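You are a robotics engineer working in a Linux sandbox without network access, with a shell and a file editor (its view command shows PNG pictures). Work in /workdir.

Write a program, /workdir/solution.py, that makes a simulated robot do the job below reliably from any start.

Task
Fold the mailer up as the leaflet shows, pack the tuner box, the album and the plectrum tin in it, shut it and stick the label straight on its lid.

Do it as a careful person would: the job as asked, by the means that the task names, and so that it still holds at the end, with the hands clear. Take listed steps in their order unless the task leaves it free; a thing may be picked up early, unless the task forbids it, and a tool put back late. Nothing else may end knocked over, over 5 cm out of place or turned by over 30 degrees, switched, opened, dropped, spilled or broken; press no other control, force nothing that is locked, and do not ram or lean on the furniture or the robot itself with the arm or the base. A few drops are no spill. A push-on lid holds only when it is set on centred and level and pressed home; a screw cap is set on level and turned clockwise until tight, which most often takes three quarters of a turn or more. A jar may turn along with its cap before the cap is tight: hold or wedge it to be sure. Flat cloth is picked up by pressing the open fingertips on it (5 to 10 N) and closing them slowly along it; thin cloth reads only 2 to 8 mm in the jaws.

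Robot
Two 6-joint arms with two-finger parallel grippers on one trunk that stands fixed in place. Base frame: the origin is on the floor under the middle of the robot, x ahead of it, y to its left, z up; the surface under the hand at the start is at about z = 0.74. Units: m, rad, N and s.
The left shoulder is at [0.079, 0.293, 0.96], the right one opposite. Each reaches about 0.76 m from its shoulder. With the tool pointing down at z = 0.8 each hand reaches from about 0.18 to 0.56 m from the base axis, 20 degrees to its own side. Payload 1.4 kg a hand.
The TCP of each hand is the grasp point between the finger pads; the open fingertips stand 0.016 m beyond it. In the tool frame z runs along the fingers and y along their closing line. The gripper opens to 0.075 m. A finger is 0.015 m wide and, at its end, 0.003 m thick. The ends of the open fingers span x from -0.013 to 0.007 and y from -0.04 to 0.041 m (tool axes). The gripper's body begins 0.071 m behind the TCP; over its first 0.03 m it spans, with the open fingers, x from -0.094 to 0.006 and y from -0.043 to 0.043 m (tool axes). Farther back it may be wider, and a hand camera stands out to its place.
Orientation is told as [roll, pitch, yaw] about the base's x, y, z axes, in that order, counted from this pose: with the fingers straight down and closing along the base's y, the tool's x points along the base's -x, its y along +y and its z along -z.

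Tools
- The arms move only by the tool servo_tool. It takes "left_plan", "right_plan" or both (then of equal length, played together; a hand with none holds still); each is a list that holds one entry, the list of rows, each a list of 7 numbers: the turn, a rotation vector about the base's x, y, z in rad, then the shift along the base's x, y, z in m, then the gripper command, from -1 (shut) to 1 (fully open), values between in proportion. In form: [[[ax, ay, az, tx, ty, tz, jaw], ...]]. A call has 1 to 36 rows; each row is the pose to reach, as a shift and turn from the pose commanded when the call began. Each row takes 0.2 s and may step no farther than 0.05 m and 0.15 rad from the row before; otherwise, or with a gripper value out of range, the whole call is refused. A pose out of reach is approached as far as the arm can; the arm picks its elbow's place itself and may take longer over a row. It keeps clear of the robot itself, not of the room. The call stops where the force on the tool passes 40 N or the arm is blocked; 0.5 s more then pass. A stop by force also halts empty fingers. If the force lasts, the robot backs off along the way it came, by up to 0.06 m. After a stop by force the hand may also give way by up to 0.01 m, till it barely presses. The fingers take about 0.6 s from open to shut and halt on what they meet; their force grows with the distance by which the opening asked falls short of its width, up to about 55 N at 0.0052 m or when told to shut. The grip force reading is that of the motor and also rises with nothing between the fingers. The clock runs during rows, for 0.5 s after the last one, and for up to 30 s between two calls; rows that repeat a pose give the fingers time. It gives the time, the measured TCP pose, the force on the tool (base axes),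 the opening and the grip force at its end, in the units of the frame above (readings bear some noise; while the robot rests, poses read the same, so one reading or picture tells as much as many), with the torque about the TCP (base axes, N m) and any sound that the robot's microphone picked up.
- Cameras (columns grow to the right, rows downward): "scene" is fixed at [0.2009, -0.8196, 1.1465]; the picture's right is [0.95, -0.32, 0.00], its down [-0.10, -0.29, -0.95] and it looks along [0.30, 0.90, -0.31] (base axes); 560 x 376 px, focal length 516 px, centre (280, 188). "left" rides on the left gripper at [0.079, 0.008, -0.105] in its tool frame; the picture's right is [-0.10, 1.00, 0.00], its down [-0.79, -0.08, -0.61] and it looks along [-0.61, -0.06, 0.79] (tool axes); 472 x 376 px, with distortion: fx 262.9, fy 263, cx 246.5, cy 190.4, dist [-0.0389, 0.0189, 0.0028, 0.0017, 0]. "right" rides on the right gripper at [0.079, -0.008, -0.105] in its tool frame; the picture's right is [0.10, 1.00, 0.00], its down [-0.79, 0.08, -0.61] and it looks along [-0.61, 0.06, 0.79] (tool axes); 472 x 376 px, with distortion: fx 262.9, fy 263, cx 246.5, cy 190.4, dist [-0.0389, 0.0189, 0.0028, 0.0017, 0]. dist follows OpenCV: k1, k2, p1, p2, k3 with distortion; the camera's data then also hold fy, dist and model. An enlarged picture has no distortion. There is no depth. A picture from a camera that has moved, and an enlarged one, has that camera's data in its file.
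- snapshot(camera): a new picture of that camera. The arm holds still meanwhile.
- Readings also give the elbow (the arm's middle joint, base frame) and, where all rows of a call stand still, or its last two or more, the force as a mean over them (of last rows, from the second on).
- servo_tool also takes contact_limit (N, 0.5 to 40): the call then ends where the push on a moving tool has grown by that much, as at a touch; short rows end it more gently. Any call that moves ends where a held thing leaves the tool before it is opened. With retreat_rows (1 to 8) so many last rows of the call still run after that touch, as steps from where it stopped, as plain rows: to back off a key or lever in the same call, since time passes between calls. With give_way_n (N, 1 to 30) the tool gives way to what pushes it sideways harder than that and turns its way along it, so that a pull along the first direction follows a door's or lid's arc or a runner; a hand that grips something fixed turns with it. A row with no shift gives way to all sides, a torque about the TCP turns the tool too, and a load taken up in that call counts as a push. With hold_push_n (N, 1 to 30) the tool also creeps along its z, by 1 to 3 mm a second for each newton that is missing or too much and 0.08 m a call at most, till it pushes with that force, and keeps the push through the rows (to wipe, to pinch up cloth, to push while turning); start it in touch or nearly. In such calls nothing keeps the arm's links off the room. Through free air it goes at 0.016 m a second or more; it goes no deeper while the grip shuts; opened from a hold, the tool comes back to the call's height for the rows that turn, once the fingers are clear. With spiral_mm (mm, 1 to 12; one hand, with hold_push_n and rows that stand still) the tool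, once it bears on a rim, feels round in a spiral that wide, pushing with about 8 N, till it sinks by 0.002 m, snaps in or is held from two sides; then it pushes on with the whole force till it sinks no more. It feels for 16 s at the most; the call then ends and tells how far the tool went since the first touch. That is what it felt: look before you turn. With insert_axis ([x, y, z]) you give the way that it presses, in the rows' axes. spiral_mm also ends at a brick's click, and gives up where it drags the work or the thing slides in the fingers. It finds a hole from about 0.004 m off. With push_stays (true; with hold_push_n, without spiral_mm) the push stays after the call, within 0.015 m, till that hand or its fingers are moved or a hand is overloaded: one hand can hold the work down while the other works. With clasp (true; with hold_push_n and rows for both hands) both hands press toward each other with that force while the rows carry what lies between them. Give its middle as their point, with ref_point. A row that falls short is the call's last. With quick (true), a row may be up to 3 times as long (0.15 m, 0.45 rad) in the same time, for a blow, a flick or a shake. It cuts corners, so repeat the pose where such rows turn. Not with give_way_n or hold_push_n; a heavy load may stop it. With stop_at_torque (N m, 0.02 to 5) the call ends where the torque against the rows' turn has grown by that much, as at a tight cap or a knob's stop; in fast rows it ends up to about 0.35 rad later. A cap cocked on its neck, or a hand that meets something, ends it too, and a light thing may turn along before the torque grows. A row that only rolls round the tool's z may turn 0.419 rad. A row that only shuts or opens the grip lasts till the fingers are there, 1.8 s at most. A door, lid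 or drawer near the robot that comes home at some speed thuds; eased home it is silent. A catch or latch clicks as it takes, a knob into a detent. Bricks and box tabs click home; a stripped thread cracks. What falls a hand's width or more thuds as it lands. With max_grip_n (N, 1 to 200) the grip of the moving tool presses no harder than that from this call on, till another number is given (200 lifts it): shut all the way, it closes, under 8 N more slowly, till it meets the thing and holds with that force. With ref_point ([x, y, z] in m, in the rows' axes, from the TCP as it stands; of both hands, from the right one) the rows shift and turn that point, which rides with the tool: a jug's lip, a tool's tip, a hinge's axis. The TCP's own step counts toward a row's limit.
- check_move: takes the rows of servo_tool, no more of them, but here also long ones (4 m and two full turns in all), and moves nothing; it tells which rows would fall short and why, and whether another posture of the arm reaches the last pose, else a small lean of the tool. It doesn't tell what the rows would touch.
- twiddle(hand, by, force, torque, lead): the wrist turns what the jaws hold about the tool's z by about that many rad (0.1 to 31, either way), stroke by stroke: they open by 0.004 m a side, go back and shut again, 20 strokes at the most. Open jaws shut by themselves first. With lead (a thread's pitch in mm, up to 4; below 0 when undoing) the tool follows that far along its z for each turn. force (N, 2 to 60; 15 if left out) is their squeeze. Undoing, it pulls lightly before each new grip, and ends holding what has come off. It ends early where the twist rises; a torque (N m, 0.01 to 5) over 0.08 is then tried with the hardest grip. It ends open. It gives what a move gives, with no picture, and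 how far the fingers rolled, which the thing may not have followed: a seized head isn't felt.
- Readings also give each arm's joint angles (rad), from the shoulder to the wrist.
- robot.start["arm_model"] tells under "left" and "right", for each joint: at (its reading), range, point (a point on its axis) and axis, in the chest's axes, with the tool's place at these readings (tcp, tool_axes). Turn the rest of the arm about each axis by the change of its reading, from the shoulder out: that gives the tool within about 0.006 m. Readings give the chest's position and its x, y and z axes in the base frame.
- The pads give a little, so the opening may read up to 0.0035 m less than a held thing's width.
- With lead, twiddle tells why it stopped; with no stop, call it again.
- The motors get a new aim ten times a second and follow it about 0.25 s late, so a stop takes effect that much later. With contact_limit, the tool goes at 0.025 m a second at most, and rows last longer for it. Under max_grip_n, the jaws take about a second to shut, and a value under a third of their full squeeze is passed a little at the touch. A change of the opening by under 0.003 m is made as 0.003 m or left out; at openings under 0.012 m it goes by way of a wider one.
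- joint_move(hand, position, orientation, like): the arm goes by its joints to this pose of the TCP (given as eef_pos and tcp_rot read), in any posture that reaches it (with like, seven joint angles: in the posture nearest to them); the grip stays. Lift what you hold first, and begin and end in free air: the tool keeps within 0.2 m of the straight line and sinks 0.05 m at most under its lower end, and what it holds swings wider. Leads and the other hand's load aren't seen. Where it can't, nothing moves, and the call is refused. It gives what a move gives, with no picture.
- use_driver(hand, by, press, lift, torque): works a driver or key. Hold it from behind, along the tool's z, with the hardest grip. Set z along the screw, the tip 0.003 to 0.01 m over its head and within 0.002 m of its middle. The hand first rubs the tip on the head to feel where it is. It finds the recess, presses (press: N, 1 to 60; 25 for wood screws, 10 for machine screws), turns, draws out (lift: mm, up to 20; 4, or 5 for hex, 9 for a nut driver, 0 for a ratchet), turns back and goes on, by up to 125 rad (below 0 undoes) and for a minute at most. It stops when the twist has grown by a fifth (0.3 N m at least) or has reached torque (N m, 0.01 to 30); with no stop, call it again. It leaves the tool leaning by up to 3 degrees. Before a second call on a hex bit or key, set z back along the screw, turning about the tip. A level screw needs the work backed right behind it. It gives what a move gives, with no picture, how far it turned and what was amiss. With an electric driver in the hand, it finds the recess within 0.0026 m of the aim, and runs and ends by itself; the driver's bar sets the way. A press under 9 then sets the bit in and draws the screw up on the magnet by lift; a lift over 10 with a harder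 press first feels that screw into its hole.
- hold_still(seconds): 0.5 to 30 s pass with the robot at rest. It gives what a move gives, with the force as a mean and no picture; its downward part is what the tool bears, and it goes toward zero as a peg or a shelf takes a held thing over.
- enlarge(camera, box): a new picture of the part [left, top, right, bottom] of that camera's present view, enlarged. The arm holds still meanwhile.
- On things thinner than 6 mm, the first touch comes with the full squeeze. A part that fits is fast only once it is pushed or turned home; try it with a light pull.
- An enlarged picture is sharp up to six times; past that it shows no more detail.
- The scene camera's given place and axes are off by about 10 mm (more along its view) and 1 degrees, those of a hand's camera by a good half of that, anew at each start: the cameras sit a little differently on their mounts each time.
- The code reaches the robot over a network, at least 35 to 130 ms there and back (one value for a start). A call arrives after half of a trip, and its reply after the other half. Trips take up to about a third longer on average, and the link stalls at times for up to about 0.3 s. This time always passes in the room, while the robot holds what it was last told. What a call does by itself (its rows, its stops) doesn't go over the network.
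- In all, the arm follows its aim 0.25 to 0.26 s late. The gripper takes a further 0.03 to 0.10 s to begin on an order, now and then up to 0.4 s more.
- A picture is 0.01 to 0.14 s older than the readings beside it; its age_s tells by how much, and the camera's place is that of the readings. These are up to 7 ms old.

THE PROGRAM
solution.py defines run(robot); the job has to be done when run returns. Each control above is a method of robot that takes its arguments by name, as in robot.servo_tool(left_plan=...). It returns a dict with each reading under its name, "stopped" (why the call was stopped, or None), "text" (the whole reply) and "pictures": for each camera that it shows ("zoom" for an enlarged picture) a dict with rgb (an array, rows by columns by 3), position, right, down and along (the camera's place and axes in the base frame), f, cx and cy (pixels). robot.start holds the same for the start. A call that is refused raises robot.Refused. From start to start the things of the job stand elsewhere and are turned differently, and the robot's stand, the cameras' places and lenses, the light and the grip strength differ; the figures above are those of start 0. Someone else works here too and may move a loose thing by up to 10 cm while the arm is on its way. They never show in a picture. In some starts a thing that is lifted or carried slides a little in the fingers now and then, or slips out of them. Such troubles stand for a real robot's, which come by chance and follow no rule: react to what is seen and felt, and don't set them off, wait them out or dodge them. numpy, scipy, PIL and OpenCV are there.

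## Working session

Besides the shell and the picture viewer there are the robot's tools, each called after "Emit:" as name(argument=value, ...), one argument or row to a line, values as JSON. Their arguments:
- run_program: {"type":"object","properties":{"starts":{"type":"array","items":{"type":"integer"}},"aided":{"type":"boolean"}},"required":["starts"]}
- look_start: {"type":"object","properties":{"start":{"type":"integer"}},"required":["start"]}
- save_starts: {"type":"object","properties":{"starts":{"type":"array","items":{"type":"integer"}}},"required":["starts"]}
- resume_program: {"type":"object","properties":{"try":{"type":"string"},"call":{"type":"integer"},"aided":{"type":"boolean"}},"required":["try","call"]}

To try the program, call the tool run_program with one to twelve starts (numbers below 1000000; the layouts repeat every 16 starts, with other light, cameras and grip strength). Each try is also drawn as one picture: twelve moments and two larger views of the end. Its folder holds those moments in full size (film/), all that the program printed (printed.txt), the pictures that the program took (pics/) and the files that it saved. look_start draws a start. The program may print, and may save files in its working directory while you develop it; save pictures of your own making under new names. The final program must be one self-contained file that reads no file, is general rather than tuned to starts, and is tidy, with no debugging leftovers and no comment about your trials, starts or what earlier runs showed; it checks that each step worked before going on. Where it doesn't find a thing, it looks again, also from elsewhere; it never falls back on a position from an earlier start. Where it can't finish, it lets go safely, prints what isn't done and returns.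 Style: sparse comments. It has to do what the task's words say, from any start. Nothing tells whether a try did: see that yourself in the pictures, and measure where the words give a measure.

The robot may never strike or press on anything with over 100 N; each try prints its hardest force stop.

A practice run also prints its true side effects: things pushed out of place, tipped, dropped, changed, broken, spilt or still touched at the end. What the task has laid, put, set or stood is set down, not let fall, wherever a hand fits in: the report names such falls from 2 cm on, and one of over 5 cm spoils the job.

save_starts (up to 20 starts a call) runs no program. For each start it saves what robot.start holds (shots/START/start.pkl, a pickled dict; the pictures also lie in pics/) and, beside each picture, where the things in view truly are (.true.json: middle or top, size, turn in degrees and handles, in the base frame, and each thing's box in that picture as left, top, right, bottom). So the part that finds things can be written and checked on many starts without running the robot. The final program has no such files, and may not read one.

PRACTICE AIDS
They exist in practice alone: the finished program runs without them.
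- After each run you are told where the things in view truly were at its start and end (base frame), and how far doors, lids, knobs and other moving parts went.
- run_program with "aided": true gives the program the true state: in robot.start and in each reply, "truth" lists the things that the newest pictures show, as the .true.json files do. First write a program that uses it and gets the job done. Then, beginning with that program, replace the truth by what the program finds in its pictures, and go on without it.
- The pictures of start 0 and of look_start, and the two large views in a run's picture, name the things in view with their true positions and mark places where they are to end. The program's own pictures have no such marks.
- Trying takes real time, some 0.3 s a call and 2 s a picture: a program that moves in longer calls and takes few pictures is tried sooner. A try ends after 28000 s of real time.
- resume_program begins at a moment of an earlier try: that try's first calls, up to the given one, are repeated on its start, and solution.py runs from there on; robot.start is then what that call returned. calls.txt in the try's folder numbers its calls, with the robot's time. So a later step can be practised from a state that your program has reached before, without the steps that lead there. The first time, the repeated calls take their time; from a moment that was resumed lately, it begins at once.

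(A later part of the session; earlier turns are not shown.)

```bash
cd /workdir && cat src/plan.py src/hands.py
```

```text
def surface(solid, step):
    """Points on the edges and faces of a piece given by two four-cornered ends."""
    a, b = solid[:4], solid[4:]
    spans = (a[0] - a[2], b[0] - b[2]), (a[0] - a[1], b[0] - b[1]), a - b
    i, j, k = np.meshgrid(*[np.linspace(0, 1, int(np.linalg.norm(s, axis=1).max() / step) + 2) for s in spans])
    on = (i % 1 == 0) | (j % 1 == 0) | (k % 1 == 0)
    i, j, k = i[on, None], j[on, None], k[on, None]
    ends = [(1 - i) * ((1 - j) * e[0] + j * e[1]) + i * ((1 - j) * e[2] + j * e[3]) for e in (a, b)]
    return (1 - k) * ends[0] + k * ends[1]


def panel_points(outline, step=0.011):
    rim = [a + (b - a) * t for a, b in zip(outline, np.roll(outline, -1, 0))
           for t in np.linspace(0, 1, int(np.linalg.norm(b - a) / 0.007) + 1, endpoint=False)]
    grid = np.stack(np.meshgrid(*map(np.arange, outline.min(0) + step / 2, outline.max(0), (step, step))), -1).reshape(-1, 2)
    P = np.vstack([rim, grid[inside(outline, grid)]])
    return np.c_[P, np.full(len(P), MID)]


PANEL_POINTS = {n: panel_points(p[3]) for n, p in PANELS.items()}
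STAND_POINTS = surface(np.array(slab(0.11, 0.15, -0.42, 0.42, 0.835) + slab(0.11, 0.15, -0.42, 0.42, 0.895)), 0.02)
WRIST = np.array([-0.044, 0, -0.182])
NOTHING = np.zeros((0, 3))


def box_distance(P, low, high):
    d = np.maximum(np.subtract(low, P), P - high)
    return np.linalg.norm(np.maximum(d, 0), axis=-1) + np.minimum(d.max(-1), 0)


def rod_distance(P, a, b):
    a, d = a[:, None], (b - a)[:, None]
    t = np.clip(np.sum((P - a) * d, -1) / np.sum(d * d, -1), 0, 1)
    return np.linalg.norm(P - a - t[..., None] * d, axis=-1)


def arm_distance(R, t, joints, width, points):
    """Distances of points from the hand and forearm, for a batch of postures."""
    P = (points - t[:, None]) @ R
    x, y, z = P[..., 0], np.abs(P[..., 1]) - width / 2, P[..., 2]
    cuts = np.array(FINGER[::-1]).T
    sides = np.stack([x - 0.006, 0.72 * (np.interp(z, cuts[0], cuts[1]) - x), -y, y - np.interp(z, cuts[0], cuts[2]), z, -0.085 - z], -1)
    finger = np.linalg.norm(np.maximum(sides, 0), axis=-1) + np.minimum(sides.max(-1), 0)
    half = max(0.046, width / 2 + 0.03)
    wrist = t + R @ WRIST
    return np.min([
        finger, box_distance(P, (-0.098, -half, -0.11), (0.006, half, -0.085)),
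        box_distance(P, (-0.02, -0.02, -0.15), (0.11, 0.02, -0.115)),
        rod_distance(points, t + R @ [-0.05, 0, -0.125], wrist) - 0.038,
        rod_distance(points, wrist, joints[:, 3]) - 0.045, np.linalg.norm(points - joints[:, 3:4], axis=-1) - 0.06,
        rod_distance(points, joints[:, 3], joints[:, 2]) - 0.042], 0)


def arm_points(arm, q, width):
    R, t, joints, _ = arm.chain.batch(q[None])
    T, wrist = pose(R[0], t[0]), t[0] + R[0] @ WRIST
    rods = [(app(T, [-0.05, 0, -0.125]), wrist, 0.038), (wrist, joints[0, 3], 0.045), (joints[0, 3], joints[0, 2], 0.042)]
    return np.vstack([app(T, surface(s, 0.028)) for s in hand_solids(width)]
                     + [a + (b - a) * k + r * BALL for a, b, r in rods for k in (0, 0.33, 0.67, 1)] + [joints[0, 3] + 0.06 * BALL])


class Aim:
    """What one waypoint asks: the hand's point `on` at `at`, leanings (tool axis, direction, weight) and room."""

    def __init__(self, at, on=(0, 0, 0), leans=(), opening=0.0, push=NO_PUSH, things=NOTHING, other=NOTHING,
                 firm=1.0, room=0.014, touch=True):
        self.at, self.on, self.leans, self.opening = np.array(at, float), np.array(on, float), leans, opening
        self.push, self.things, self.firm, self.room, self.touch = np.array(push, float), things, firm, room, touch
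        self.robot = np.vstack([STAND_POINTS, other])
        self.robot_room = np.r_[np.full(len(STAND_POINTS), 0.025), np.full(len(other), 0.036)]
        self.corners = np.vstack(hand_solids(opening))


def motor_angles(arm, Q, push):
    R, t, joints, axes = arm.chain.batch(Q)
    return Q - arm.zero + np.cross(axes, t[:, None] - joints) @ push / KP


def aim_errors(arm, aim, q):
    """Weighted shortfalls of one waypoint at q and at small steps from it."""
    Q = q + np.vstack([np.zeros(6), 1e-4 * np.eye(6)])
    R, t, joints, _ = arm.chain.batch(Q)
    motor = motor_angles(arm, Q, aim.push)
    out = [(t + R @ aim.on - aim.at) * aim.firm / 0.001]
    out += [(R @ a - b) * w if np.ndim(b) else ((R @ a)[:, 2:] - b) * w for a, b, w in aim.leans]
    out.append(np.maximum(np.maximum(arm.chain.lo - motor, motor - arm.chain.hi) + 0.09, 0) * 60)
    out.append(np.maximum(Q[:, 2:3] - 2.65, 0) * 15 + np.maximum(0.95 - np.minimum(Q, motor)[:, 2:3], 0) * 25)
    lowest = TABLE + (np.minimum(-0.25 * aim.corners[:, 2] - 0.006, 0.014) if aim.touch else aim.room)
    out.append(np.maximum(lowest - (aim.corners @ R[:, 2].T).T - t[:, 2:], 0) / 0.003)
    reach = np.linalg.norm(aim.things - t[0] - R[0] @ aim.on, axis=1)
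    room = np.clip(0.35 * reach - 0.009, -0.008 if aim.touch else aim.room, aim.room)
    for state, points, room, scale in (((R, t, joints), aim.things, room, 0.004),
                                       (arm.chain.batch(motor)[:3], aim.robot, aim.robot_room, 0.003)):
        short = room - arm_distance(*[s[:1] for s in state], aim.opening, points)[0]
        worst = np.argsort(-short)[:min(np.sum(short > 0), 40)]
        weight = 1 / (scale * (1 + 0.25 * np.arange(len(worst))))
        out.append((room[worst] - arm_distance(*state, aim.opening, points[worst])) * weight)
    out = np.hstack(out)
    return out[0], (out[1:] - out[0]).T / 1e-4


def solve(arm, aims, Q, smooth=2.0, rounds=25, fixed=()):
    """Joint angles that best meet a row of aims, and what they still cost."""
    n = len(aims)
    S = np.kron(np.diff(np.eye(n), axis=0), np.eye(6)) * smooth
    S = S.T @ S
    free = np.array([k not in fixed for k in range(n)])

    def weigh(Q):
        parts = [aim_errors(arm, a, q) if f else (np.zeros(6), 1e5 * np.eye(6)) for a, q, f in zip(aims, Q, free)]
        return sum(e @ e for e, _ in parts) + Q.ravel() @ S @ Q.ravel(), parts
    (cost, parts), damp = weigh(Q), 100.0
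    for _ in range(rounds):
        H, g = S + damp * np.eye(6 * n), S @ Q.ravel()
        for k, (e, J) in enumerate(parts):
            H[6 * k:6 * k + 6, 6 * k:6 * k + 6] += J.T @ J
            g[6 * k:6 * k + 6] += J.T @ e
        step = np.linalg.solve(H, -g).reshape(n, 6)
        new = Q + step / np.maximum(1, np.abs(step).max(1, keepdims=True) / 0.3)
        for _ in range(2):
            new[free] = pull_in(arm, aims, new, [(e + J @ d)[:3] for (e, J), d in zip(parts, new - Q)])[free]
        trial = weigh(new)
        if trial[0] < cost:
            done = cost - trial[0] < 0.004 * cost + 0.01 and damp < 50
            Q, (cost, parts), damp = new, trial, max(damp / 4, 0.5)
            if done:
                break
        elif damp > 2e4:
            break
        else:
            damp *= 6
    return Q, [e @ e for e, _ in parts], cost


def pull_in(arm, aims, Q, errors):
    """Takes the curvature out of a step, so that each point lies where the linear step meant it to."""
    R, t, joints, axes = arm.chain.batch(Q)
    p = t + np.einsum("kij,kj->ki", R, [a.on for a in aims])
    want = np.array([a.at + e * 0.001 / a.firm for a, e in zip(aims, errors)])
    J = np.cross(axes, p[:, None] - joints)
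    return Q + (J @ np.linalg.solve(J.transpose(0, 2, 1) @ J + 1e-4 * np.eye(3), (want - p)[..., None]))[..., 0]


class Plan:
    """The cheapest of several ways (lists of aims) to do one thing."""

    def __init__(self, arm, choices, seeds=((0, -1.3), (0, 0), (0, 1.3)), smooth=2.0):
        self.arm, starts = arm, []
        for k, aims in enumerate(choices):
            bare = [Aim(a.at, a.on, a.leans, a.opening, a.push, firm=a.firm) for a in aims]
            d = aims[0].at - arm.chain.point[0]
            for swing, roll in seeds:
                Q = [np.array([np.arctan2(d[1], d[0]), 0.4, 1.5, 1.0, np.pi / 2 + swing, roll])]
                for a in bare:
                    Q.append(solve(arm, [a], Q[-1][None], rounds=12)[0][0])
                Q = np.array(Q[1:])
                if all(j != k or np.abs(Q - P).max() > 0.25 for _, j, P in starts):
                    Q, _, cost = solve(arm, aims, Q, smooth, 6)
                    starts.append((cost, k, Q))
        ends = [(solve(arm, choices[k], Q, smooth), k) for _, k, Q in sorted(starts, key=lambda s: s[0])[:3]]
        (self.Q, self.costs, self.cost), self.choice = min(ends, key=lambda e: e[0][2])
        self.aims = choices[self.choice]
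        self.poses = [arm.chain.fk(q) for q in self.Q]

    def swept(self, which=slice(None)):
        """The points that this arm's motors are told to pass."""
        return np.vstack([arm_points(self.arm, motor_angles(self.arm, q[None], a.push)[0], a.opening)
                          for q, a in zip(self.Q[which], self.aims[which])])


def clearance(arm, Q, width, points):
    return arm_distance(*arm.chain.batch(Q)[:3], width, points).min(1) if len(points) else np.ones(len(Q))


def between(Q, n):
    return np.vstack([np.linspace(a, b, n, endpoint=False) for a, b in zip(Q, Q[1:])] + [Q[-1]])


def route(arm, q0, q1, opening, things, other, room=0.025):
    """Postures that lead from q0 to q1 clear of everything, and the least room they leave."""
    A, B = arm.chain.fk(q0)[:3, 3], arm.chain.fk(q1)[:3, 3]
    n = int(np.clip(max(np.linalg.norm(B - A) / 0.03, np.abs(q1 - q0).max() / 0.2), 3, 12)) + 2
    t = np.linspace(0, 1, n)[:, None]
    ends = clearance(arm, np.array([q0, q1]), opening, things)
    best = (-np.inf, None)
    for bulge in ([0, 0, 0.02], [0, 0, 0.08], [-0.06, 0, 0.08], [-0.03, 0.1 * arm.side, 0.08], [0, 0, 0.16]):
        P = A + t * (B - A) + np.sqrt(np.abs(np.sin(np.pi * t))) * bulge
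        Q = q0 + t * (q1 - q0)
        Q[1:-1] = [arm.chain.ik(pose(arm.chain.fk(q)[:3, :3], p), q, 0.1)[0] for q, p in zip(Q[1:-1], P[1:-1])]
        aims = [Aim(p, opening=opening, things=things, other=other, firm=0.02, room=room, touch=False) for p in P]
        Q = solve(arm, aims, Q, 6.0, 12, (0, n - 1))[0]
        fine = between(Q, 3)
        least = min(clearance(arm, fine, opening, things).min() - min(ends.min(), 0.012) + 0.012,
                    clearance(arm, fine[2:-2], opening, aims[0].robot).min() + 0.002)
        best = max(best, (least, Q), key=lambda b: b[0])
        if least > 0.009:
            break
    return best[1], best[0]


UP = np.array([0, 0, 0.02])
HOLD = 20.0  # N with which a hand holds the mailer down


def ramp(x, xs, ys):
    return float(np.interp(x, xs, ys))


class Block:
    """A box-shaped thing; T is the middle of its underside."""

    def __init__(self, T, size):
        self.T, self.size = T, np.array(size)

    def corners(self):
        a, b, h = self.size / [2, 2, 1]
        return app(self.T, slab(-a, a, -b, b, 0) + slab(-a, a, -b, b, h))

    def points(self):
        return surface(self.corners(), 0.015)


class Hands(World):
    """Planned moves among the things on the table."""

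    def __init__(self, robot):
        super().__init__(robot)
        self.fixed = NOTHING  # points of the label feeder
        self.items = {}

    def other(self, arm):
        return self.right if arm is self.left else self.left

    def spot(self, u, v, z=0.0):
        return app(self.M, [u, v, z])

    def way(self, u, v, z=0.0):
        return self.M[:3, :3] @ unit([u, v, z])

    def frame(self, name, **angles):
        return self.M @ panel_poses({**self.angles, **angles})[name]

    def things(self, skip=(), **angles):
        poses = panel_poses({**self.angles, **angles})
        card = [app(self.M @ poses[n], P) for n, P in PANEL_POINTS.items() if n not in skip]
        P = np.vstack(card + [self.fixed] + [item.points() for item in self.items.values()])
        return P[P[:, 2] > TABLE + 0.005]

    def occupied(self, arm):
        """The points that an arm's motors are told to take up."""
        return arm_points(arm, motor_angles(arm, arm.q_goal[None], arm.push)[0], arm.opening)

    def travel(self, arm, q, opening=None):
        """Goes to a posture through free air."""
        opening = arm.opening if opening is None else opening
        Q, room = route(arm, arm.q_goal, q, max(opening, arm.opening), self.things(), self.occupied(self.other(arm)))
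        log('   travel', arm.name, len(Q), round(room, 3))
        return self.move({arm: [Way(arm.chain.fk(q), opening, NO_PUSH, 0.035) for q in between(Q, 2)[1:]]})

    def park(self, *arms):
        for a in arms:
            self.travel(a, a.chain.ik(self.home(a), a.chain.q0)[0])

    def land(self, arm, T):
        """Comes down from just above T until the tips rest on what lies there."""
        self.move({arm: Way(shift(T, 0.008 * Z), speed=0.015)})
        self.settle(arm)
        self.move({arm: Way(shift(T, -0.004 * Z), speed=0.003)})
        arm.rest()

    def lift_off(self, arm, T):
        self.move({arm: Way(push=NO_PUSH)})
        arm.rest()
        self.move({arm: Way(T, speed=0.02)})

    def plan_hold(self, arm, spots, things, other, brace=NO_PUSH):
        """Where and how a hand can press the mailer down, clear of the other hand's work."""
        choices, lean = [], self.way(0.15, -0.5 * arm.side, -1)
        for p in spots:
            down = Aim(self.spot(*p, THICK), leans=[(Z, lean, 2)], push=brace - HOLD * Z, things=things, other=other)
            above = Aim(down.at + 0.03 * Z - 0.02 * lean, leans=down.leans, things=self.things(), touch=False, room=0.01)
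            choices.append([above, down])
        return Plan(arm, choices, smooth=8)

    def hold(self, plan):
        arm = plan.arm
        self.travel(arm, plan.Q[0], 0.0)
        self.land(arm, plan.poses[1])
        self.move({arm: Way(push=-HOLD * Z)})

    def work(self, arm, ways, **options):
        """Moves one hand; if the other holds the mailer down, it leans against the push."""
        holder = self.other(arm)
        if holder.push[2] > -5:
            return self.move({arm: ways}, **options)
        push, brace = arm.push, []
        for w in ways:
            push = push if w.push is None else np.asarray(w.push, float)
            brace.append(Way(push=holder.push * Z - 0.75 * push * [1, 1, 0]))
        return self.move({arm: ways, holder: brace}, **options)

    def sight(self, arm):
        """Corrects the mailer's place, as this arm sees it."""
        view = self.picture(arm.name)
        C, cov, share = fit_view(view, inv(view.T) @ self.M, self.angles, (10, 6, 3))
        near = app(inv(self.M), arm.at[:3, 3]) * [1, 1, 0]
        e = app(view.T @ C, near) - app(self.M, near)
        log('   sight', arm.name, round(share, 2), (e * 1000).round(1))
        return e if share > 0.3 else 0 * e

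    def approach(self, plan):
        """Goes to a plan's first posture and gives its poses, shifted to where this hand sees the mailer."""
        arm = plan.arm
        self.travel(arm, plan.Q[0], plan.aims[0].opening)
        self.settle(arm, tol=0.002, tries=2)
        e = self.sight(arm)
        plan.poses = [shift(arm.chain.fk(q), e) for q in plan.Q]
        return plan.poses

    def follow(self, plan, keys, speed=0.008, loaded=True, **options):
        ways = [Way(plan.poses[k], plan.aims[k].opening, plan.aims[k].push * loaded, speed) for k in keys]
        return self.work(plan.arm, ways, **options)
```

```bash
cd /workdir && cat src/job.py src/dev.py
```

```text
NAME = {1: "l", -1: "r"}


def radians(**angles):
    return {n: a * D for n, a in angles.items()}


class Job(Hands):
    def prise_plan(self, arm, panel, edge, out, roll=44, lean=(0.1, 0), other=None):
        o, choices = self.way(*out), []
        pivot = app(self.frame(panel), [*edge, 0]) - 0.0705 * o
        pivot[2] = TABLE + THICK
        other = self.occupied(self.other(arm)) if other is None else other
        for s in (-1, 1):
            def aim(a, up=0.0):
                leans = [(Y * s, o * np.cos(a * D) + Z * np.sin(a * D), 30), (Z, self.way(*lean, -1), 3)]
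                return Aim(pivot + up * Z, [0, -s * 0.0375, 0], leans, 0.075, -(0 if up else HOLD) * Z, self.things(), other, touch=not up)
            choices.append([aim(-2.3, 0.03), aim(-2.3), aim(roll / 2), aim(roll)])
        return Plan(arm, choices, smooth=4)

    def take_edge(self, plan):
        """Stands one finger beyond a flat flap's crease and squeezes the other on its edge."""
        arm, far, offset = plan.arm, plan.aims[0].on, 0.0
        inward = unit(plan.poses[1][:3, :3] @ far * [1, 1, 0])
        for _ in range(4):
            self.land(arm, shift(self.approach(plan)[1], offset * inward))
            arm.lever = 0.4 * far
            self.move({arm: [Way(push=-HOLD * Z), Way(push=2.5 * inward - HOLD * Z)]}); mshow(self, arm, 'down')
            self.move({arm: Way(opening=0.0)}, hold=3, max_grip_n=10); mshow(self, arm, 'shut')
            if arm.width > 0.063:
                arm.rest()
                return
            offset += 0.003 if arm.width > 0.052 else -0.003
            self.leave_edge(arm)
        raise Failed("a flap's edge was not caught")

    def roll_edge(self, plan):
        """Rolls the hand about the standing finger, which lifts the edge."""
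        arm, poses = plan.arm, plan.poses
        on = unit(plan.aims[0].on) * arm.width / 2
        pivot, arm.lever = app(arm.goal, on), 1.2 * on
        turns = [blend(poses[k], poses[k + 1], t)[:3, :3] for k in (1, 2) for t in (0.5, 1)]
        return [Way(pose(R, pivot - R @ on)) for R in turns]

    def leave_edge(self, arm):
        self.move({arm: Way(opening=0.075, push=NO_PUSH)}, max_grip_n=200)
        arm.lever = np.zeros(3)
        arm.rest()
        self.move({arm: Way(shift(arm.goal, 0.03 * Z))})

    def prise(self, arm, panel, edge, out):
        """Gives a flat flap a first bend, so that a finger fits under it."""
        plan = self.prise_plan(arm, panel, edge, out)
        for _ in range(3):
            self.take_edge(plan)
            self.move({arm: self.roll_edge(plan)}, hold=3); mshow(self, arm, 'roll')
            held = arm.width > 0.052
            self.leave_edge(arm)
            if held:
                self.angles[panel] = 17 * D
                return
        raise Failed("a flap could not be lifted")

    def hook(self, panel, edge, out, s, opening, keys, lean=(0.1, 0), other=NOTHING):
        """Aims for one finger that takes a raised flap by its edge and swings it up.

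        A key is (hinge angles, how far the tip is past the edge, force along the flap, force across it, undercut)."""
        o, lean, aims = self.way(*out), self.way(*lean, -1), []
        for angles, depth, along, across, undercut in keys:
            T = self.frame(panel, **angles)
            face = o * np.cos(undercut * D) - Z * np.sin(undercut * D)
            by_tip = face @ T[:3, :3] @ [*out, 0] < 0
            at = app(T, [*(np.array(edge) - depth * by_tip * np.array(out)), 0])
            on = [0, s * opening / 2, -depth * (not by_tip)]
            leans = [(Y * s, face, ramp(T[2, 2], [0.3, 0.9], [8, 20])), (Z, lean, 4)]
            if not aims:
                aims = [Aim(at + 0.009 * o + up * Z, on, leans, opening, things=self.things(), other=other, touch=not up) for up in (0.035, 0)]
            aims.append(Aim(at, on, leans, opening, T[:3, :3] @ [*(-along * np.array(out)), across], self.things([panel], **angles), other))
        return aims

    def pinch(self, panel, place, along, s, angles, opening=0.0, back=0.0, push=NO_PUSH, on=0, skip=(), firm=25, other=NOTHING):
        """The aim for fingers astride a flap, pointing along it."""
        T = self.frame(panel, **angles)
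        z = T[:3, :3] @ unit([*along, 0])
        at = app(T, [*place, MID * (1 - abs(on))]) - back * z
        return Aim(at, [0, -on * s * opening / 2, 0], [(Y * s, T[:3, 2], 25), (Z, z, firm)], opening, push, self.things([panel, *skip], **angles), other)

    def front_plan(self):
        arm, choices, v = self.left, [], 0.05
        now = self.angles["front"] / D
        for s in (-1, 1):
            keys = [(radians(front=a), ramp(a, [now, 32], [0.0625 * np.sin(now * D) + 0.001, 0.011]), ramp(a, [25, 60], [6.5, 1]), ramp(a, [now, 20], [0.5, 4.5]), 16)
                    for a in (now, 12, 20, 32, 46, 60, 74)]
            aims = self.hook("front", (-0.129, v), (-1, 0), s, 0.04, keys)
            grasp = ("front", (-0.1, v), (1, -0.62), -s)
            aims.append(self.pinch(*grasp, radians(front=78), 0.04, push=self.way(1, 0, 0.15) * 4, on=1))
            aims.append(self.pinch(*grasp, radians(front=78)))
            aims += [self.pinch(*grasp, radians(front=a), push=-8 * Z) for a in (95, 110, 125, 137, 149)]
            choices.append(aims)
        return Plan(arm, choices, smooth=5)

    def front_ear_plan(self, arm, first=NOTHING, last=NOTHING):
        k, ear = arm.side, "fear_" + NAME[arm.side]
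        grasp = (ear, (-0.099, k * 0.146), (1, 0), -k)
        now, front = self.angles[ear] / D, min(self.angles["front"] / D, 88)
        aims = [self.pinch(*grasp, {}, 0.035, back) for back in (0.05, 0.0)]
        aims += [self.pinch(*grasp, radians(**{ear: a}, front=front), other=first) for a in (now, 20, 45, 70, 92, 112, 132, 152)]
        aims.append(self.pinch(*grasp, radians(**{ear: 92}, front=front), 0.02, 0.05))
        return Plan(arm, [aims], smooth=1)

    def back_ear_plan(self, arm):
        k, ear = arm.side, "bear_" + NAME[arm.side]
        now = self.angles[ear] / D
        keys = [(radians(**{ear: a}), ramp(a, [60, 110], [0.011, 0.02]), ramp(a, [30, 70], [3, 0]), ramp(a, [now, now + 10], [0.5, 2]), 20)
                for a in (now, now + 10, 48, 70, 90, 110, 130, 152)]
        return Plan(arm, [self.hook(ear, (0.09, k * 0.167), (0, k), s, 0.04, keys) for s in (-1, 1)], smooth=5)

    def back_plan(self, arm):
        k, ear, choices = arm.side, "bear_" + NAME[arm.side], []
        for s in (-1, 1):
            def aim(a, opening=0.0012, back=0.0, force=0.0, down=0.0):
                tilt = (ramp(a, [0, 90], [0, 40]) - a) * D
                angles = radians(back=a, lid=-12, **{ear: 90 if a else self.angles[ear] / D})
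                T = self.frame(ear, **angles)
                place = (0.097, k * 0.152)
                push = force * unit(np.cross(self.way(0, -1), app(T, [*place, 0]) - self.spot(0.0665, 0, MID))) - down * Z
                return self.pinch(ear, place, (np.sin(tilt), -k * np.cos(tilt)), s, angles, opening, back, push, firm=6)
            choices.append([aim(0, 0.04, 0.04), aim(0, 0.04), aim(0)] + [aim(a, force=6) for a in (12, 30, 50, 70, 85)] + [aim(91, force=5), aim(91, 0.0, down=14)])
        return Plan(arm, choices, smooth=3)

    def side_plan(self, arm, other):
        k, n, choices = arm.side, NAME[arm.side], []
        outer, top, inner, u = "outer_" + n, "top_" + n, "inner_" + n, -0.01
        now = (self.angles[top] + self.angles[inner]) / D

        def shape(a, b):
            bent = min((b - now) * 0.55, 90)
            return radians(**{outer: a, top: bent, inner: b - bent})
        for s in (-1, 1):
            keys = [(shape(a, now + min(a, 14)), 0.011, ramp(a, [20, 50], [2.5, 0]), ramp(a, [0, 8], [0.5, 1.6]), ramp(a, [0, 40], [22, 14]))
                    for a in (0, 7, 18, 32, 46, 60, 75, 90)]
            keys += [(shape(90, b), ramp(b, [30, 90], [0.012, 0.022]), 0, 3.5, ramp(b, [30, 90], [12, 0])) for b in (48, 65, 80, 95)]
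            aims = self.hook(inner, (u, k * 0.24), (0, k), s, 0.04, keys, other=other)
            o, lean = self.way(0, k), self.way(0.2, 0, -1)
            for b, opening, force in ((97, 0.008, 3.5), (97, 0.058, 3.5), (115, None, 4), (135, None, 4), (155, None, 3), (170, None, 0), (180, 0.0, 0)):
                T = self.frame(inner, **shape(90, b))
                at = app(T, [u, k * 0.22, 0])
                opening = (self.spot(0, k * 0.1105) - at) @ o if opening is None else opening
                aims.append(Aim(at, [0, -s * max(opening, 0.01 * (b > 170)) / 2, 0], [(Y * s, o, 25), (Z, lean, 4)], opening, -force * Z,
                                self.things([outer, top, inner, "fear_" + n, "bear_" + n], **shape(90, b)), other))
            choices.append(aims)
        return Plan(arm, choices, smooth=5)


import pickle, base64, zlib, copy
np.set_printoptions(suppress=True,linewidth=200)
_f=[]
def log(*a):
    if not _f: _f.append(open('log.txt','w'))
    _f[0].write(' '.join(map(str,a))+'\n'); _f[0].flush()
SHORT={'front wall':'front','back wall':'back','lid':'lid','tuck flap':'tuck'}
for _s in ('left','right'):
    for _a,_b in (('outer wall','outer'),('wall top','top'),('inner wall','inner'),('front ear','fear'),('back ear','bear'),('lid wing','wing'),('wing','wing')):
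        SHORT[_s+' '+_a]=_b+'_'+_s[0]
def tangles(truth):
    return {SHORT.get(t['name'][7:],t['name'][7:]):t['now'] for t in truth or [] if 'now' in t}
def truthM(t):
    t={x['name']:x for x in t}; m=t['mailer']
    return pose(rv(Z*(m['yaw']+90)*D),[*m['centre'][:2],0.74])
class Tap:
    def __init__(s,robot,n=0): s.r=robot; s.n=n; s.start=robot.start; s.Refused=robot.Refused; s.truth=robot.start.get('truth'); s.b=None; s.keep=True; s.time=0
    def __getattr__(s,k):
        f=getattr(s.r,k)
        def g(**kw):
            r=f(**kw); s.n+=1
            s.truth=r.get('truth',s.truth); s.time=r.get('time_s',s.time)
            if r.get('stopped'): log('  !! call',s.n,'stopped:',str(r['stopped'])[:150])
            for l in r['text'].split('\n'):
                if any(w in l.lower() for w in('sound','heard','click','thud','out of reach')) and k!='check_move': log('  !! call',s.n,l[:200])
            if r.get('pictures') and s.keep and k in('snapshot','enlarge'):
                pickle.dump(dict(n=s.n,kw=kw,pic=next(iter(r['pictures'].values())),truth=r.get('truth'),state=state_of(s.b) if s.b else None),open('shot%04d.pkl'%s.n,'wb'))
            return r
        return g
def plain(o):
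    if isinstance(o,View): return ('View',{k:(v.name if k=='arm' and v else v) for k,v in o.__dict__.items() if k not in('rgb','im','yellow','blocked')})
    if isinstance(o,dict) and any(isinstance(v,Block) for v in o.values()): return ('Blocks',{k:v.__dict__ for k,v in o.items()})
    return o
def state_of(b):
    d={k:plain(v) for k,v in b.__dict__.items() if k not in('robot','arms','left','right','reply','sights')}
    d['reply']={k:v for k,v in b.reply.items() if k not in('pictures','truth')}
    d['arms']={h:dict(a.__dict__,chain=a.chain.__dict__) for h,a in b.arms.items()}
    d['n']=getattr(b.robot,'n',0)
    return copy.deepcopy(d)
def restore(d,robot=None,cls=None):
    cls=cls or globals().get('Job',World)
    b=cls.__new__(cls); b.__dict__.update(d); b.arms={}
    for h,x in d['arms'].items():
        a=Arm.__new__(Arm); a.lever=np.zeros(3); a.__dict__.update(x); a.chain=Chain.__new__(Chain); a.chain.__dict__.update(x['chain']); b.arms[h]=a
    b.left,b.right=b.arms['left'],b.arms['right']
    for k,v in d.items():
        if isinstance(v,tuple) and v and isinstance(v[0],str) and v[0]=='View':
            w=View.__new__(View); w.__dict__.update(v[1]); w.arm=b.arms.get(w.arm); setattr(b,k,w)
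        if isinstance(v,tuple) and v and isinstance(v[0],str) and v[0]=='Blocks': setattr(b,k,{n:Block(**x) for n,x in v[1].items()})
    for n in PANELS: b.angles.setdefault(n,0.0)
    if robot is not None: b.robot=Tap(robot,d['n']); b.robot.b=b
    return b
def begin(robot):
    if 'STATE' in globals(): return restore(pickle.loads(zlib.decompress(base64.b64decode(STATE))),robot)
    t=Tap(robot); t.b=globals().get('Job',World)(t); return t.b
def save(b,name):
    pickle.dump(state_of(b),open(name+'.state','wb')); log('== saved',name,'call',b.robot.n,'t',b.robot.time)
def tshow(b,tag=''):
    t=b.robot.truth or []
    log('   ',b.robot.n,tag,changed(b),*[(x['centre'],x['yaw'],x['tilt']) for x in t if x['name']=='mailer'])
_last={}
def changed(b):
    t=tangles(b.robot.truth); d={k:v for k,v in t.items() if abs(v-_last.get(k,0))>0.9}; _last.update(d); return d
def mshow(b,a,tag=''):
    M=b.M; f=lambda T:(app(inv(M),T[:3,3])*1000).round(1)
    log(b.robot.n,tag,a.name[0],'goal',f(a.goal),'at',f(a.at),'rot',(M[:3,:3].T@logr(a.at[:3,:3]@a.goal[:3,:3].T)/D).round(1),'F',(M[:3,:3].T@a.force).round(1),'w',a.width,changed(b))
def zoom(b,P,w=0.2,tag=''):
    v=b.scene_zoom([app(b.M,P)],w/3); tshow(b,tag); return v

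def gauge(b,truth=None):
    """ties truth to the robot's frame"""
    b.G=b.M@inv(truthM(truth or b.robot.truth)); cheat(b,b.robot.start.get('truth') or []); cheat(b)
def cheat(b,truth=None):
    truth=b.robot.truth if truth is None else truth
    for t in truth:
        T=b.G@pose(rv(Z*t.get('yaw',0)*D),[*t.get('centre',[0,0])[:2],TABLE])
        if t['name']=='mailer': b.M=b.G@truthM(truth)
        if t['name'] in('tuner box','album','plectrum tin'): b.items[t['name']]=Block(T,t['size'])
        if t['name']=='label' and not len(b.fixed):
            if (T[0,1]<0): T=T@pose(rv(Z*np.pi),[0,0,0])
            b.fixed=np.vstack([Block(T@pose(np.eye(3),[0,0.026,0]),[0.12,0.118,0.075]).points(),Block(T@pose(np.eye(3),[0,0,0.073]),[0.076,0.114,0.002]).points()]); b.label=T
    b.angles.update({k:v*D for k,v in tangles(truth).items()})
def peek(b,P=(0,0,0.05),w=0.5,tag=''):
    zoom(b,P,w,tag); cheat(b)

_send=Body.send; _t=[]
def _traced(b,rows,**o):
    r=_send(b,rows,**o)
    if not _t: _t.append(open('trace.txt','w'))
    if b.M is not None:
        f=lambda T:(app(inv(b.M),T[:3,3])*1000).round(1); g=lambda v:(b.M[:3,:3].T@v).round(1)
        for h in rows:
            a=b.arms[h]; print(b.robot.n,h[0],'goal',f(a.goal),'at',f(a.at),'cmd',f(a.cmd),'push',g(a.push),'F',g(a.force),'w',a.width,'q',(a.q/D).round(1),{k:v for k,v in tangles(b.robot.truth).items() if abs(v)>0.7},file=_t[0],flush=True)
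    return r
Body.send=_traced

def steps(b,p,keys,tag,**o):
    for k in keys:
        ok=b.follow(p,k if isinstance(k,(list,range)) else [k],**o); mshow(b,p.arm,(tag,k))
        if not ok: raise Failed(tag)
```

```bash
cd /workdir && cat src/vision.py src/world.py
```

```text
THICK = 0.003
MID = THICK / 2
TABLE = 0.74


def mirrored(half):
    return half + [(u, -v) for u, v in half[::-1]]


def blank_panels():
    """name: (parent, hinge point, hinge axis, outline) of the flat blank, in mm; u runs to the lid, v left."""
    P = {
        "floor": (None, (0, 0), (1, 0), mirrored([(-66.5, 108), (66.5, 108)])),
        "front": ("floor", (-66.5, 0), (0, 1), mirrored([(-119, 3), (-123, 9), (-129, 10.5), (-129, 105), (-66.5, 105)])),
        "back": ("floor", (66.5, 0), (0, -1), mirrored([(66.5, 105), (129.5, 105)])),
        "lid": ("back", (129.5, 0), (0, -1), mirrored([(129.5, 97), (259, 97)])),
        "tuck": ("lid", (259, 0), (0, -1), mirrored([(259, 92), (301, 91.5), (308.5, 89.5), (314, 84), (316, 77)])),
    }
    ear = [(68.5, 105), (68.5, 160), (71, 165), (76, 167), (107, 167), (125.5, 144), (127.5, 105)]
    wing = [(132.5, 97), (137, 112), (149, 127), (165, 140), (185, 150), (233, 150), (251, 97)]
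    for s, n in ((1, "l"), (-1, "r")):
        def side(points, k=1):
            return [(k * u, s * v) for u, v in points]
        P["outer_" + n] = ("floor", (0, 108 * s), (s, 0), side([(-66.5, 108), (-66.5, 171.2), (66.5, 171.2), (66.5, 108)]))
        P["top_" + n] = ("outer_" + n, (0, 171.2 * s), (s, 0), side([(-63, 171.2), (-63, 178), (63, 178), (63, 171.2)]))
        P["inner_" + n] = ("top_" + n, (0, 178 * s), (s, 0), side([(-62, 178), (-60.5, 240), (60.5, 240), (62, 178)]))
        P["fear_" + n] = ("front", (-98, 105 * s), (s, 0), side(ear, -1))
        P["bear_" + n] = ("back", (98, 105 * s), (s, 0), side(ear))
        P["wing_" + n] = ("lid", (193, 97 * s), (s, 0), side(wing))
    return {n: (p, np.array([*h, MID * 1000]) / 1000, unit([*a, 0]), np.array(o) / 1000) for n, (p, h, a, o) in P.items()}


PANELS = blank_panels()
SLOTS = [np.array([(a * 19.3, b * 99.5), (a * 47.7, b * 99.5), (a * 47.7, b * 104), (a * 19.3, b * 104)]) / 1000
         for a in (-1, 1) for b in (-1, 1)]


def panel_poses(angles):
    out = {}
    for n, (parent, point, axis, _) in PANELS.items():
        out[n] = np.eye(4) if parent is None else out[parent] @ turn(axis, point, angles.get(n, 0.0))
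    return out


def inside(poly, pts):
    a, b = poly[:, None], np.roll(poly, -1, 0)[:, None]
    x, y = pts[None, :, 0], pts[None, :, 1]
    cross = (a[..., 1] > y) != (b[..., 1] > y)
    at = a[..., 0] + (y - a[..., 1]) * (b[..., 0] - a[..., 0]) / (b[..., 1] - a[..., 1] + 1e-12)
    return (cross & (x < at)).sum(0) % 2 == 1


def cut_edges(step=0.005):
    """Points along the cut edges: panel, place, direction along the edge, direction away from the card."""
    rows = []
    loops = [(n, p[3], 1) for n, p in PANELS.items()] + [("floor", s, -1) for s in SLOTS]
    for n, poly, sense in loops:
        for a, b in zip(poly, np.roll(poly, -1, 0)):
            t = unit(b - a)
            out = np.array([t[1], -t[0]])
            out = out * sense * (-1 if inside(poly, ((a + b) / 2 + 1e-4 * out)[None])[0] else 1)
            k = max(1, round(np.linalg.norm(b - a) / step))
            pts = a + (b - a) * ((np.arange(k) + 0.5) / k)[:, None]
            if sense > 0:
                pts = pts[~np.any([inside(p[3], pts + 0.0006 * out) for p in PANELS.values()], 0)]
            rows += [(n, [*p, MID], [*t, 0], [*out, 0]) for p in pts]
    return [np.array(c) for c in zip(*rows)]


EDGE_PANEL, EDGE_AT, EDGE_ALONG, EDGE_OUT = cut_edges()


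class View:
    """A picture with its camera; T is the camera's pose as the robot reports it."""

    def __init__(self, pic):
        self.rgb = np.asarray(pic["rgb"])
        U, _, V = np.linalg.svd(np.array([pic["right"], pic["down"], pic["along"]]).T)
        self.T = pose(U @ V, pic["position"])
        self.f = np.array([pic["f"], pic.get("fy", pic["f"])])
        self.c = np.array([pic["cx"], pic["cy"]]) - 0.5
        self.dist = np.array(pic.get("dist", [0.0] * 5), float)
        self.size = np.array(self.rgb.shape[1::-1])
        im = cv2.GaussianBlur(self.rgb.astype(np.float32), (0, 0), 0.6)
        self.im = im
        self.yellow = np.minimum(im[..., 0], im[..., 1] * 1.25) - 1.6 * im[..., 2]
        self.blocked = np.zeros(self.rgb.shape[:2], np.uint8)

    def project(self, Q):
        """Pixels of points given in the camera's frame."""
        p = Q[..., :2] / np.maximum(Q[..., 2:], 1e-3)
        x, y = p[..., 0], p[..., 1]
        k1, k2, p1, p2, _ = self.dist
        r = np.minimum(x * x + y * y, 2.5)
        g = 1 + k1 * r + k2 * r * r
        p = np.stack([x * g + 2 * p1 * x * y + p2 * (r + 2 * x * x), y * g + p1 * (r + 2 * y * y) + 2 * p2 * x * y], -1)
        return p * self.f + self.c

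    def rays(self, px):
        K = np.array([[self.f[0], 0, self.c[0]], [0, self.f[1], self.c[1]], [0, 0, 1]])
        p = cv2.undistortPoints(np.asarray(px, float).reshape(-1, 1, 2), K, self.dist).reshape(-1, 2)
        return np.c_[p, np.ones(len(p))]

    def sample(self, im, px):
        px = np.asarray(px, np.float32)
        grid = px if px.ndim == 3 else px[None]
        out = cv2.remap(im, grid[..., 0], grid[..., 1], cv2.INTER_LINEAR, borderMode=cv2.BORDER_REPLICATE)
        return out if px.ndim == 3 else out[0]

    def free(self, px, margin=3):
        ok = np.all((px > margin) & (px < self.size - 1 - margin), -1)
        return ok & (self.sample(self.blocked, np.clip(px, -9, 999)) == 0)


def visible_edges(view, C, angles):
    """Edge points of the faces turned to a camera, for C = the mailer's pose in that camera's frame."""
    poses = {n: C @ T for n, T in panel_poses(angles).items()}
    at = EDGE_AT.copy()
    Q, keep = np.zeros_like(at), np.ones(len(at), bool)
    along, out = np.zeros_like(at), np.zeros_like(at)
    for n, T in poses.items():
        m = EDGE_PANEL == n
        eye = inv(T)[:3, 3]
        at[m, 2] += MID * np.sign(eye[2] - MID)
        Q[m], along[m], out[m] = app(T, at[m]), EDGE_ALONG[m] @ T[:3, :3].T, EDGE_OUT[m] @ T[:3, :3].T
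        keep[m] = abs(eye[2] - MID) > 0.12 * np.linalg.norm(Q[m], axis=1)
    px = view.project(Q)
    keep &= (Q[:, 2] > 0.03) & view.free(px)
    for n, T in poses.items():
        eye, q = inv(T)[:3, 3], app(inv(T), Q)
        t = (MID - eye[2]) / (q[:, 2] - eye[2] + 1e-12)
        hit = (t > 0) & ((1 - t) * np.linalg.norm(Q, axis=1) > 0.002) & (EDGE_PANEL != n)
        keep &= ~(hit & inside(PANELS[n][3], (eye + t[:, None] * (q - eye))[:, :2]))
    t = view.project(Q + 1e-4 * along) - px
    normal = np.c_[t[:, 1], -t[:, 0]] / (np.linalg.norm(t, axis=1)[:, None] + 1e-12)
    normal *= np.sign(np.sum(normal * (view.project(Q + 1e-4 * out) - px), 1))[:, None]
    return EDGE_PANEL[keep], at[keep], px[keep], normal[keep]


def find_steps(view, px, normal, reach):
    """Along each normal, the nearest clear step from card to something else."""
    s = np.arange(-reach - 2, reach + 2.01, 0.5)
    line = px[:, None] + s[None, :, None] * normal[:, None]
    y = view.sample(view.yellow, line)
    drop = (y[:, :-4] - y[:, 4:]) / (np.maximum(y[:, :-4], 0) + 25) * (y[:, :-4] > 12)
    slope = (y[:, :-4] - y[:, 4:]) * (drop > 0.2) * view.free(line[:, 2:-2], 1)
    s = s[2:-2]
    k = np.clip(np.argmax(slope * np.exp(-0.5 * (s / (0.6 * reach)) ** 2), 1), 1, len(s) - 2)
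    i = np.arange(len(px))
    for _ in range(3):
        k = np.clip(k + (slope[i, k + 1] > slope[i, k]) - (slope[i, k - 1] > slope[i, k]), 1, len(s) - 2)
    a, b, c = slope[i, k - 1], slope[i, k], slope[i, k + 1]
    sub = np.clip(0.25 * (c - a) / np.maximum(2 * b - a - c, 1e-6), -0.5, 0.5)
    return px + (s[k] + sub)[:, None] * normal, b > 0


def nudge(T, x):
    return T @ pose(rv(x[3:6]), x[:3])


def place_edges(names, at, angles):
    poses, P = panel_poses(angles), np.zeros_like(at)
    for n in set(names):
        P[names == n] = app(poses[n], at[names == n])
    return P


def fit_view(view, C0, angles, reaches=(24, 14, 8, 5, 3), sigma=(0.02, 0.08)):
    """The mailer's pose in one camera's frame, its covariance and the share of edges found."""
    x, scale = np.zeros(6), np.repeat(sigma, 3)
    for reach in reaches:
        names, at, px, normal = visible_edges(view, nudge(C0, x), angles)
        if len(px) < 30:
            return C0, np.diag(scale ** 2), 0.0
        seen, ok = find_steps(view, px, normal, reach)
        P, seen, normal = place_edges(names[ok], at[ok], angles), seen[ok], normal[ok]

        def res(x):
            return np.r_[np.sum((view.project(app(nudge(C0, x), P)) - seen) * normal, 1), x / scale]
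        r = least_squares(res, x, loss="cauchy", f_scale=reach / 5, x_scale=scale, max_nfev=15)
        x = r.x
    return nudge(C0, x), 4 * np.linalg.inv(r.jac.T @ r.jac + np.diag(scale ** -2.0)), np.sum(np.abs(r.fun[:-6]) < 1) / len(px)


def card_mask(view):
    r, g, b = np.moveaxis(view.im, 2, 0)
    warm = (r > 60) & (r > 0.9 * g) & (g > 0.55 * r) & (b < 0.8 * g) & (view.blocked == 0)
    if warm.sum() < 500:
        return warm, warm
    ratio = np.clip(b / (g + 1), 0, 1)
    cut = cv2.threshold((ratio[warm] * 255).astype(np.uint8), 0, 1, cv2.THRESH_OTSU)[0] / 255
    card = warm & (ratio < np.clip(cut, 0.3, 0.52))
    return card, warm & ~card


def find_blank(view, step=0.004):
    """Coarse pose of the flat blank on the table, by matching its shape against the yellow."""
    x, y = np.meshgrid(np.arange(-0.1, 1.05, step), np.arange(-0.7, 0.6, step), indexing="ij")
    Q = app(inv(view.T), np.stack([x, y, 0 * x + TABLE + THICK], -1))
    px = view.project(Q)
    card, table = card_mask(view)
    seen = view.free(px) & (Q[..., 2] > 0.05) & (np.linalg.norm(Q[..., :2], axis=-1) < 1.3 * Q[..., 2])
    votes = (view.sample(card.astype(np.float32) - table, px) * seen).astype(np.float32)
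    n, best = int(0.34 / step), (-np.inf, None)
    for yaw in np.arange(-60, 61, 3) * D:
        R, shape = rv(Z * yaw), np.zeros((2 * n + 1, 2 * n + 1), np.float32)
        for p in PANELS.values():
            cv2.fillPoly(shape, [np.round(((p[3] @ R[:2, :2].T)[:, ::-1] / step + n) * 16).astype(np.int32)], 1, shift=4)
        score = cv2.matchTemplate(votes, shape, cv2.TM_CCORR)
        i, j = np.unravel_index(score.argmax(), score.shape)
        if score[i, j] > best[0]:
            best = score[i, j], pose(R, [x[i + n, 0], y[0, j + n], TABLE])
    return best[1]


FINGER_OUTLINE = np.array([[5.6, 18.5, -54], [5.3, 7.8, -27.7], [5, 3.3, -0.6], [5, 0.5, 0], [-7.3, 0.5, 0], [-32.7, 1.2, -30]]) / 1000


def finger_edges(view, camera, width, reach):
    """The fingers' silhouettes: model points, where they are seen and the normals there."""
    P, along = [], []
    for s in (-1, 1):
        W = (FINGER_OUTLINE + [0, width / 2, 0]) * [1, s, 1]
        for a, b, n in zip(W, W[1:], (10, 12, 2, 4, 14)):
            P.append(a + (b - a) * ((np.arange(n) + 0.5) / n)[:, None])
            along.append(np.tile(unit(b - a) * s, (n, 1)))
    P, along, C = np.vstack(P), np.vstack(along), inv(camera)
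    px = view.project(app(C, P))
    t = view.project(app(C, P + 1e-4 * along)) - px
    normal = np.c_[-t[:, 1], t[:, 0]] / np.linalg.norm(t, axis=1)[:, None]
    s = np.arange(-reach - 1.5, reach + 1.51, 0.5)
    y = view.sample(view.im.mean(2), px[:, None] + s[None, :, None] * normal[:, None])
    slope = y[:, 4:] - y[:, :-4]
    slope, s = slope * (slope > 0.25 * y[:, 4:]), s[2:-2]
    i, k = np.arange(len(px)), np.clip(slope.argmax(1), 1, len(s) - 2)
    a, b, c = slope[i, k - 1], slope[i, k], slope[i, k + 1]
    sub = np.clip(0.25 * (c - a) / np.maximum(2 * b - a - c, 1e-6), -0.5, 0.5)
    return P[b > 8], (px + (s[k] + sub)[:, None] * normal)[b > 8], normal[b > 8]


MOUNT_SIGMA = np.array([0.0035, 0.0035, 0.006, 0.007, 0.007, 0.007])


def fit_mount(views):
    """The hand camera's mount error, from where the open fingers appear in its pictures."""
    x = np.zeros(6)
    for reach in (16, 10, 5, 3, 2):
        found = [(v, *finger_edges(v, nudge(v.on_hand, x), v.width, reach)) for v in views]

        def res(x):
            e = [np.sum((v.project(app(inv(nudge(v.on_hand, x)), P)) - seen) * n, 1) for v, P, seen, n in found]
            return np.r_[np.concatenate(e) * 2 / np.sqrt(len(views)), x / MOUNT_SIGMA]
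        x = least_squares(res, x, loss="cauchy", f_scale=reach / 2.5, x_scale=MOUNT_SIGMA).x
    return x


def block(view, solids, grow=4):
    """Marks the pixels that these convex pieces hide."""
    mask = np.zeros_like(view.blocked)
    for S in solids:
        Q = app(inv(view.T), S)
        Q = Q[Q[:, 2] > 0.02]
        if len(Q) > 2:
            cv2.fillConvexPoly(mask, cv2.convexHull(np.clip(view.project(Q), -3000, 3000).astype(np.int32)), 1)
    view.blocked |= cv2.dilate(mask, np.ones((2 * grow + 1,) * 2, np.uint8))


class Failed(Exception):
    """A step could not be done."""


STAND = np.array(slab(-0.12, 0.15, -0.42, 0.42, 0.835) + slab(-0.12, 0.15, -0.42, 0.42, 0.895))


class World(Body):
    """The robot with its cameras and what it knows of the mailer."""

    def __init__(self, robot):
        super().__init__(robot)
        self.M = None  # the mailer's floor on the table
        self.angles = dict.fromkeys(PANELS, 0.0)
        self.scene_fix = np.zeros(6)
        self.scene = None

    def picture(self, camera, box=None):
        r = self.robot.snapshot(camera=camera) if box is None else self.robot.enlarge(camera=camera, box=box)
        view = View(next(iter(r["pictures"].values())))
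        view.arm = self.arms.get(camera)
        view.nominal = view.T
        if view.arm:
            view.on_hand, view.width = inv(view.arm.reported) @ view.T, view.arm.width
            view.q = view.arm.q - view.arm.zero
        self.place_view(view)
        return view

    def place_view(self, view):
        arm = view.arm
        view.T = arm.chain.fk(view.q + arm.zero) @ nudge(view.on_hand, arm.mount) if arm else nudge(view.nominal, self.scene_fix)
        view.blocked[:] = 0
        for a in self.arms.values():
            hand, links = a.solids()
            block(view, hand[:-2] if a is arm else hand + links, 5)
        if not arm:
            block(view, [STAND])

    def scene_zoom(self, points, margin=0.02):
        """An enlarged scene picture that takes in these points."""
        full = self.scene
        Q = app(inv(nudge(full.nominal, self.scene_fix)), np.array(points))
        px = full.project(Q)
        half = np.ptp(px, axis=0) / 2 + margin / Q[:, 2].mean() * full.f[0]
        half = min(max(np.max(half / full.size), 0.085), 0.5) * full.size
        mid = np.clip((px.max(0) + px.min(0)) / 2, half, full.size - half)
        if half[0] > 0.45 * full.size[0]:
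            return self.picture("scene")
        return self.picture("scene", [int(v) for v in (*(mid - half), *(mid + half))])

    def corners(self, names=PANELS):
        poses = panel_poses(self.angles)
        return np.vstack([app(self.M @ poses[n], np.c_[PANELS[n][3], np.full(len(PANELS[n][3]), MID)]) for n in names])

    def calibrate(self, sights):
        """Joint zero errors of both arms and the blank's place, from hand pictures of the flat blank."""
        M0 = self.M

        def unpack(x):
            return nudge(M0, [x[0], x[1], x[2], 0, 0, x[3]]), {self.left: x[4:10], self.right: x[10:16]}

        weights = []
        for view, C, cov in sights:
            tip = app(inv(C) @ inv(view.on_hand), [0, 0, -0.1])
            G = np.block([[np.eye(3), np.cross(np.eye(3), tip)], [np.zeros((3, 3)), np.eye(3)]])
            noise = G @ np.diag([0.0008] * 3 + [0.003] * 3) ** 2 @ G.T
            weights.append(np.linalg.cholesky(np.linalg.inv(cov + noise)).T)
        scale = np.r_[0.05, 0.05, 0.001, 0.2, [0.025] * 12, [0.004] * 6]

        def mount(arm, x):
            turned = x[16:19] if arm is self.left else x[19:22]
            m = arm.mount + np.r_[0, 0, 0, turned]
            m[:3] -= np.cross(turned, [0, 0, 0.13])
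            return m

        def res(x):
            M, zero = unpack(x)
            e = []
            for (view, C, _), W in zip(sights, weights):
                T = view.arm.chain.fk(view.q + zero[view.arm]) @ nudge(view.on_hand, mount(view.arm, x))
                E = inv(C) @ inv(T) @ M
                e.append(W @ np.r_[E[:3, 3], logr(E[:3, :3])])
            return np.r_[np.concatenate(e), x / scale]
        r = least_squares(res, np.zeros(22), loss="soft_l1", x_scale=scale)
        self.M, zero = unpack(r.x)
        return zero, {a: mount(a, r.x) for a in zero}, np.median(np.abs(r.fun[:-22]))

    def survey(self):
        """Finds the blank and calibrates the arms and cameras on it."""
        L, R = self.left, self.right
        self.scene = self.picture("scene")
        self.move({a: Way(self.home(a), 0.075) for a in (L, R)})
        sights, views = [], {L: [], R: []}
        for a in (R, L):
            self.move({a: Way(tool([-0.25, -0.25 * a.side, -1], [-1, 0.35 * a.side, 0], [0.35, 0.04 * a.side, 0.93]))})
            views[a].append(self.picture(a.name))
            view = views[a][0]
            a.mount = fit_mount(views[a])
            self.place_view(view)
            C, cov, share = fit_view(view, inv(view.T) @ find_blank(view), {})
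            if share > 0.4:
                sights.append((view, C, cov))
            self.move({a: Way(self.home(a))})
        if not sights:
            raise Failed("the blank was not found")
        M = sights[0][0].T @ sights[0][1]
        self.M = pose(rv(Z * np.arctan2(M[1, 0], M[0, 0])), [*M[:2, 3], TABLE])
        for a in (R, L):
            s = a.side
            for z, x, p in (([0.1, -0.2, -1], [-1, 0.1, 0], [0.03, 0.10, 0.10]), ([0.3, -0.3, -1], [-0.1, 1, 0], [0.0, -0.03, 0.10]),
                            ([0.5, -0.6, -1], [0.4, 1, 0], [0.1, 0.02, 0.13]), ([0, -0.7, -1], [-1, 0.2, 0], [0.06, 0.03, 0.10]),
                            ([-0.1, 0.1, -1], [-0.5, -1, 0], [0.0, 0.16, 0.11])):
                flip = [1, s, 1]
                place = app(self.M, np.multiply(p, flip))
                place[:2] = max(place[0], 0.33), s * max(s * place[1], -0.05)
                T = tool(np.multiply(z, flip), np.multiply(x, flip), place)
                if a.chain.ik(T, margin=0.08)[1] > 1e-3:
                    continue
                self.move({a: Way(T)})
                view = self.picture(a.name)
                views[a].append(view)
                C, cov, share = fit_view(view, inv(view.T) @ self.M, {})
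                if share < 0.5:
                    C, cov, share = fit_view(view, inv(view.T) @ find_blank(view), {})
                if share > 0.45:
                    sights.append((view, C, cov))
            self.move({a: Way(self.home(a))})
            a.mount = fit_mount(views[a])
        self.sights = sights
        zero, mount, self.misfit = self.calibrate(sights)
        for a in (L, R):
            a.zero, a.mount = zero[a], mount[a]
            a.read(self.reply)
            a.rest()
        self.calibrate_scene()
        self.shares = len(sights)

    def calibrate_scene(self):
        view = self.scene_zoom(self.corners(), 0.04)
        best = (0, None)
        for C0 in (inv(view.T) @ self.M, inv(view.T) @ find_blank(view)):
            C, _, share = fit_view(view, C0, {}, sigma=(0.03, 0.03))
            best = max(best, (share, C), key=lambda b: b[0])
        self.scene_share = best[0]
        if best[0] > 0.3:
            E = inv(view.nominal) @ self.M @ inv(best[1])
            self.scene_fix = np.r_[E[:3, 3], logr(E[:3, :3])]

    def home(self, a):
        return tool([0, 0, -1], [-1, 0.3 * a.side, 0], [0.33, 0.27 * a.side, 0.95])
```

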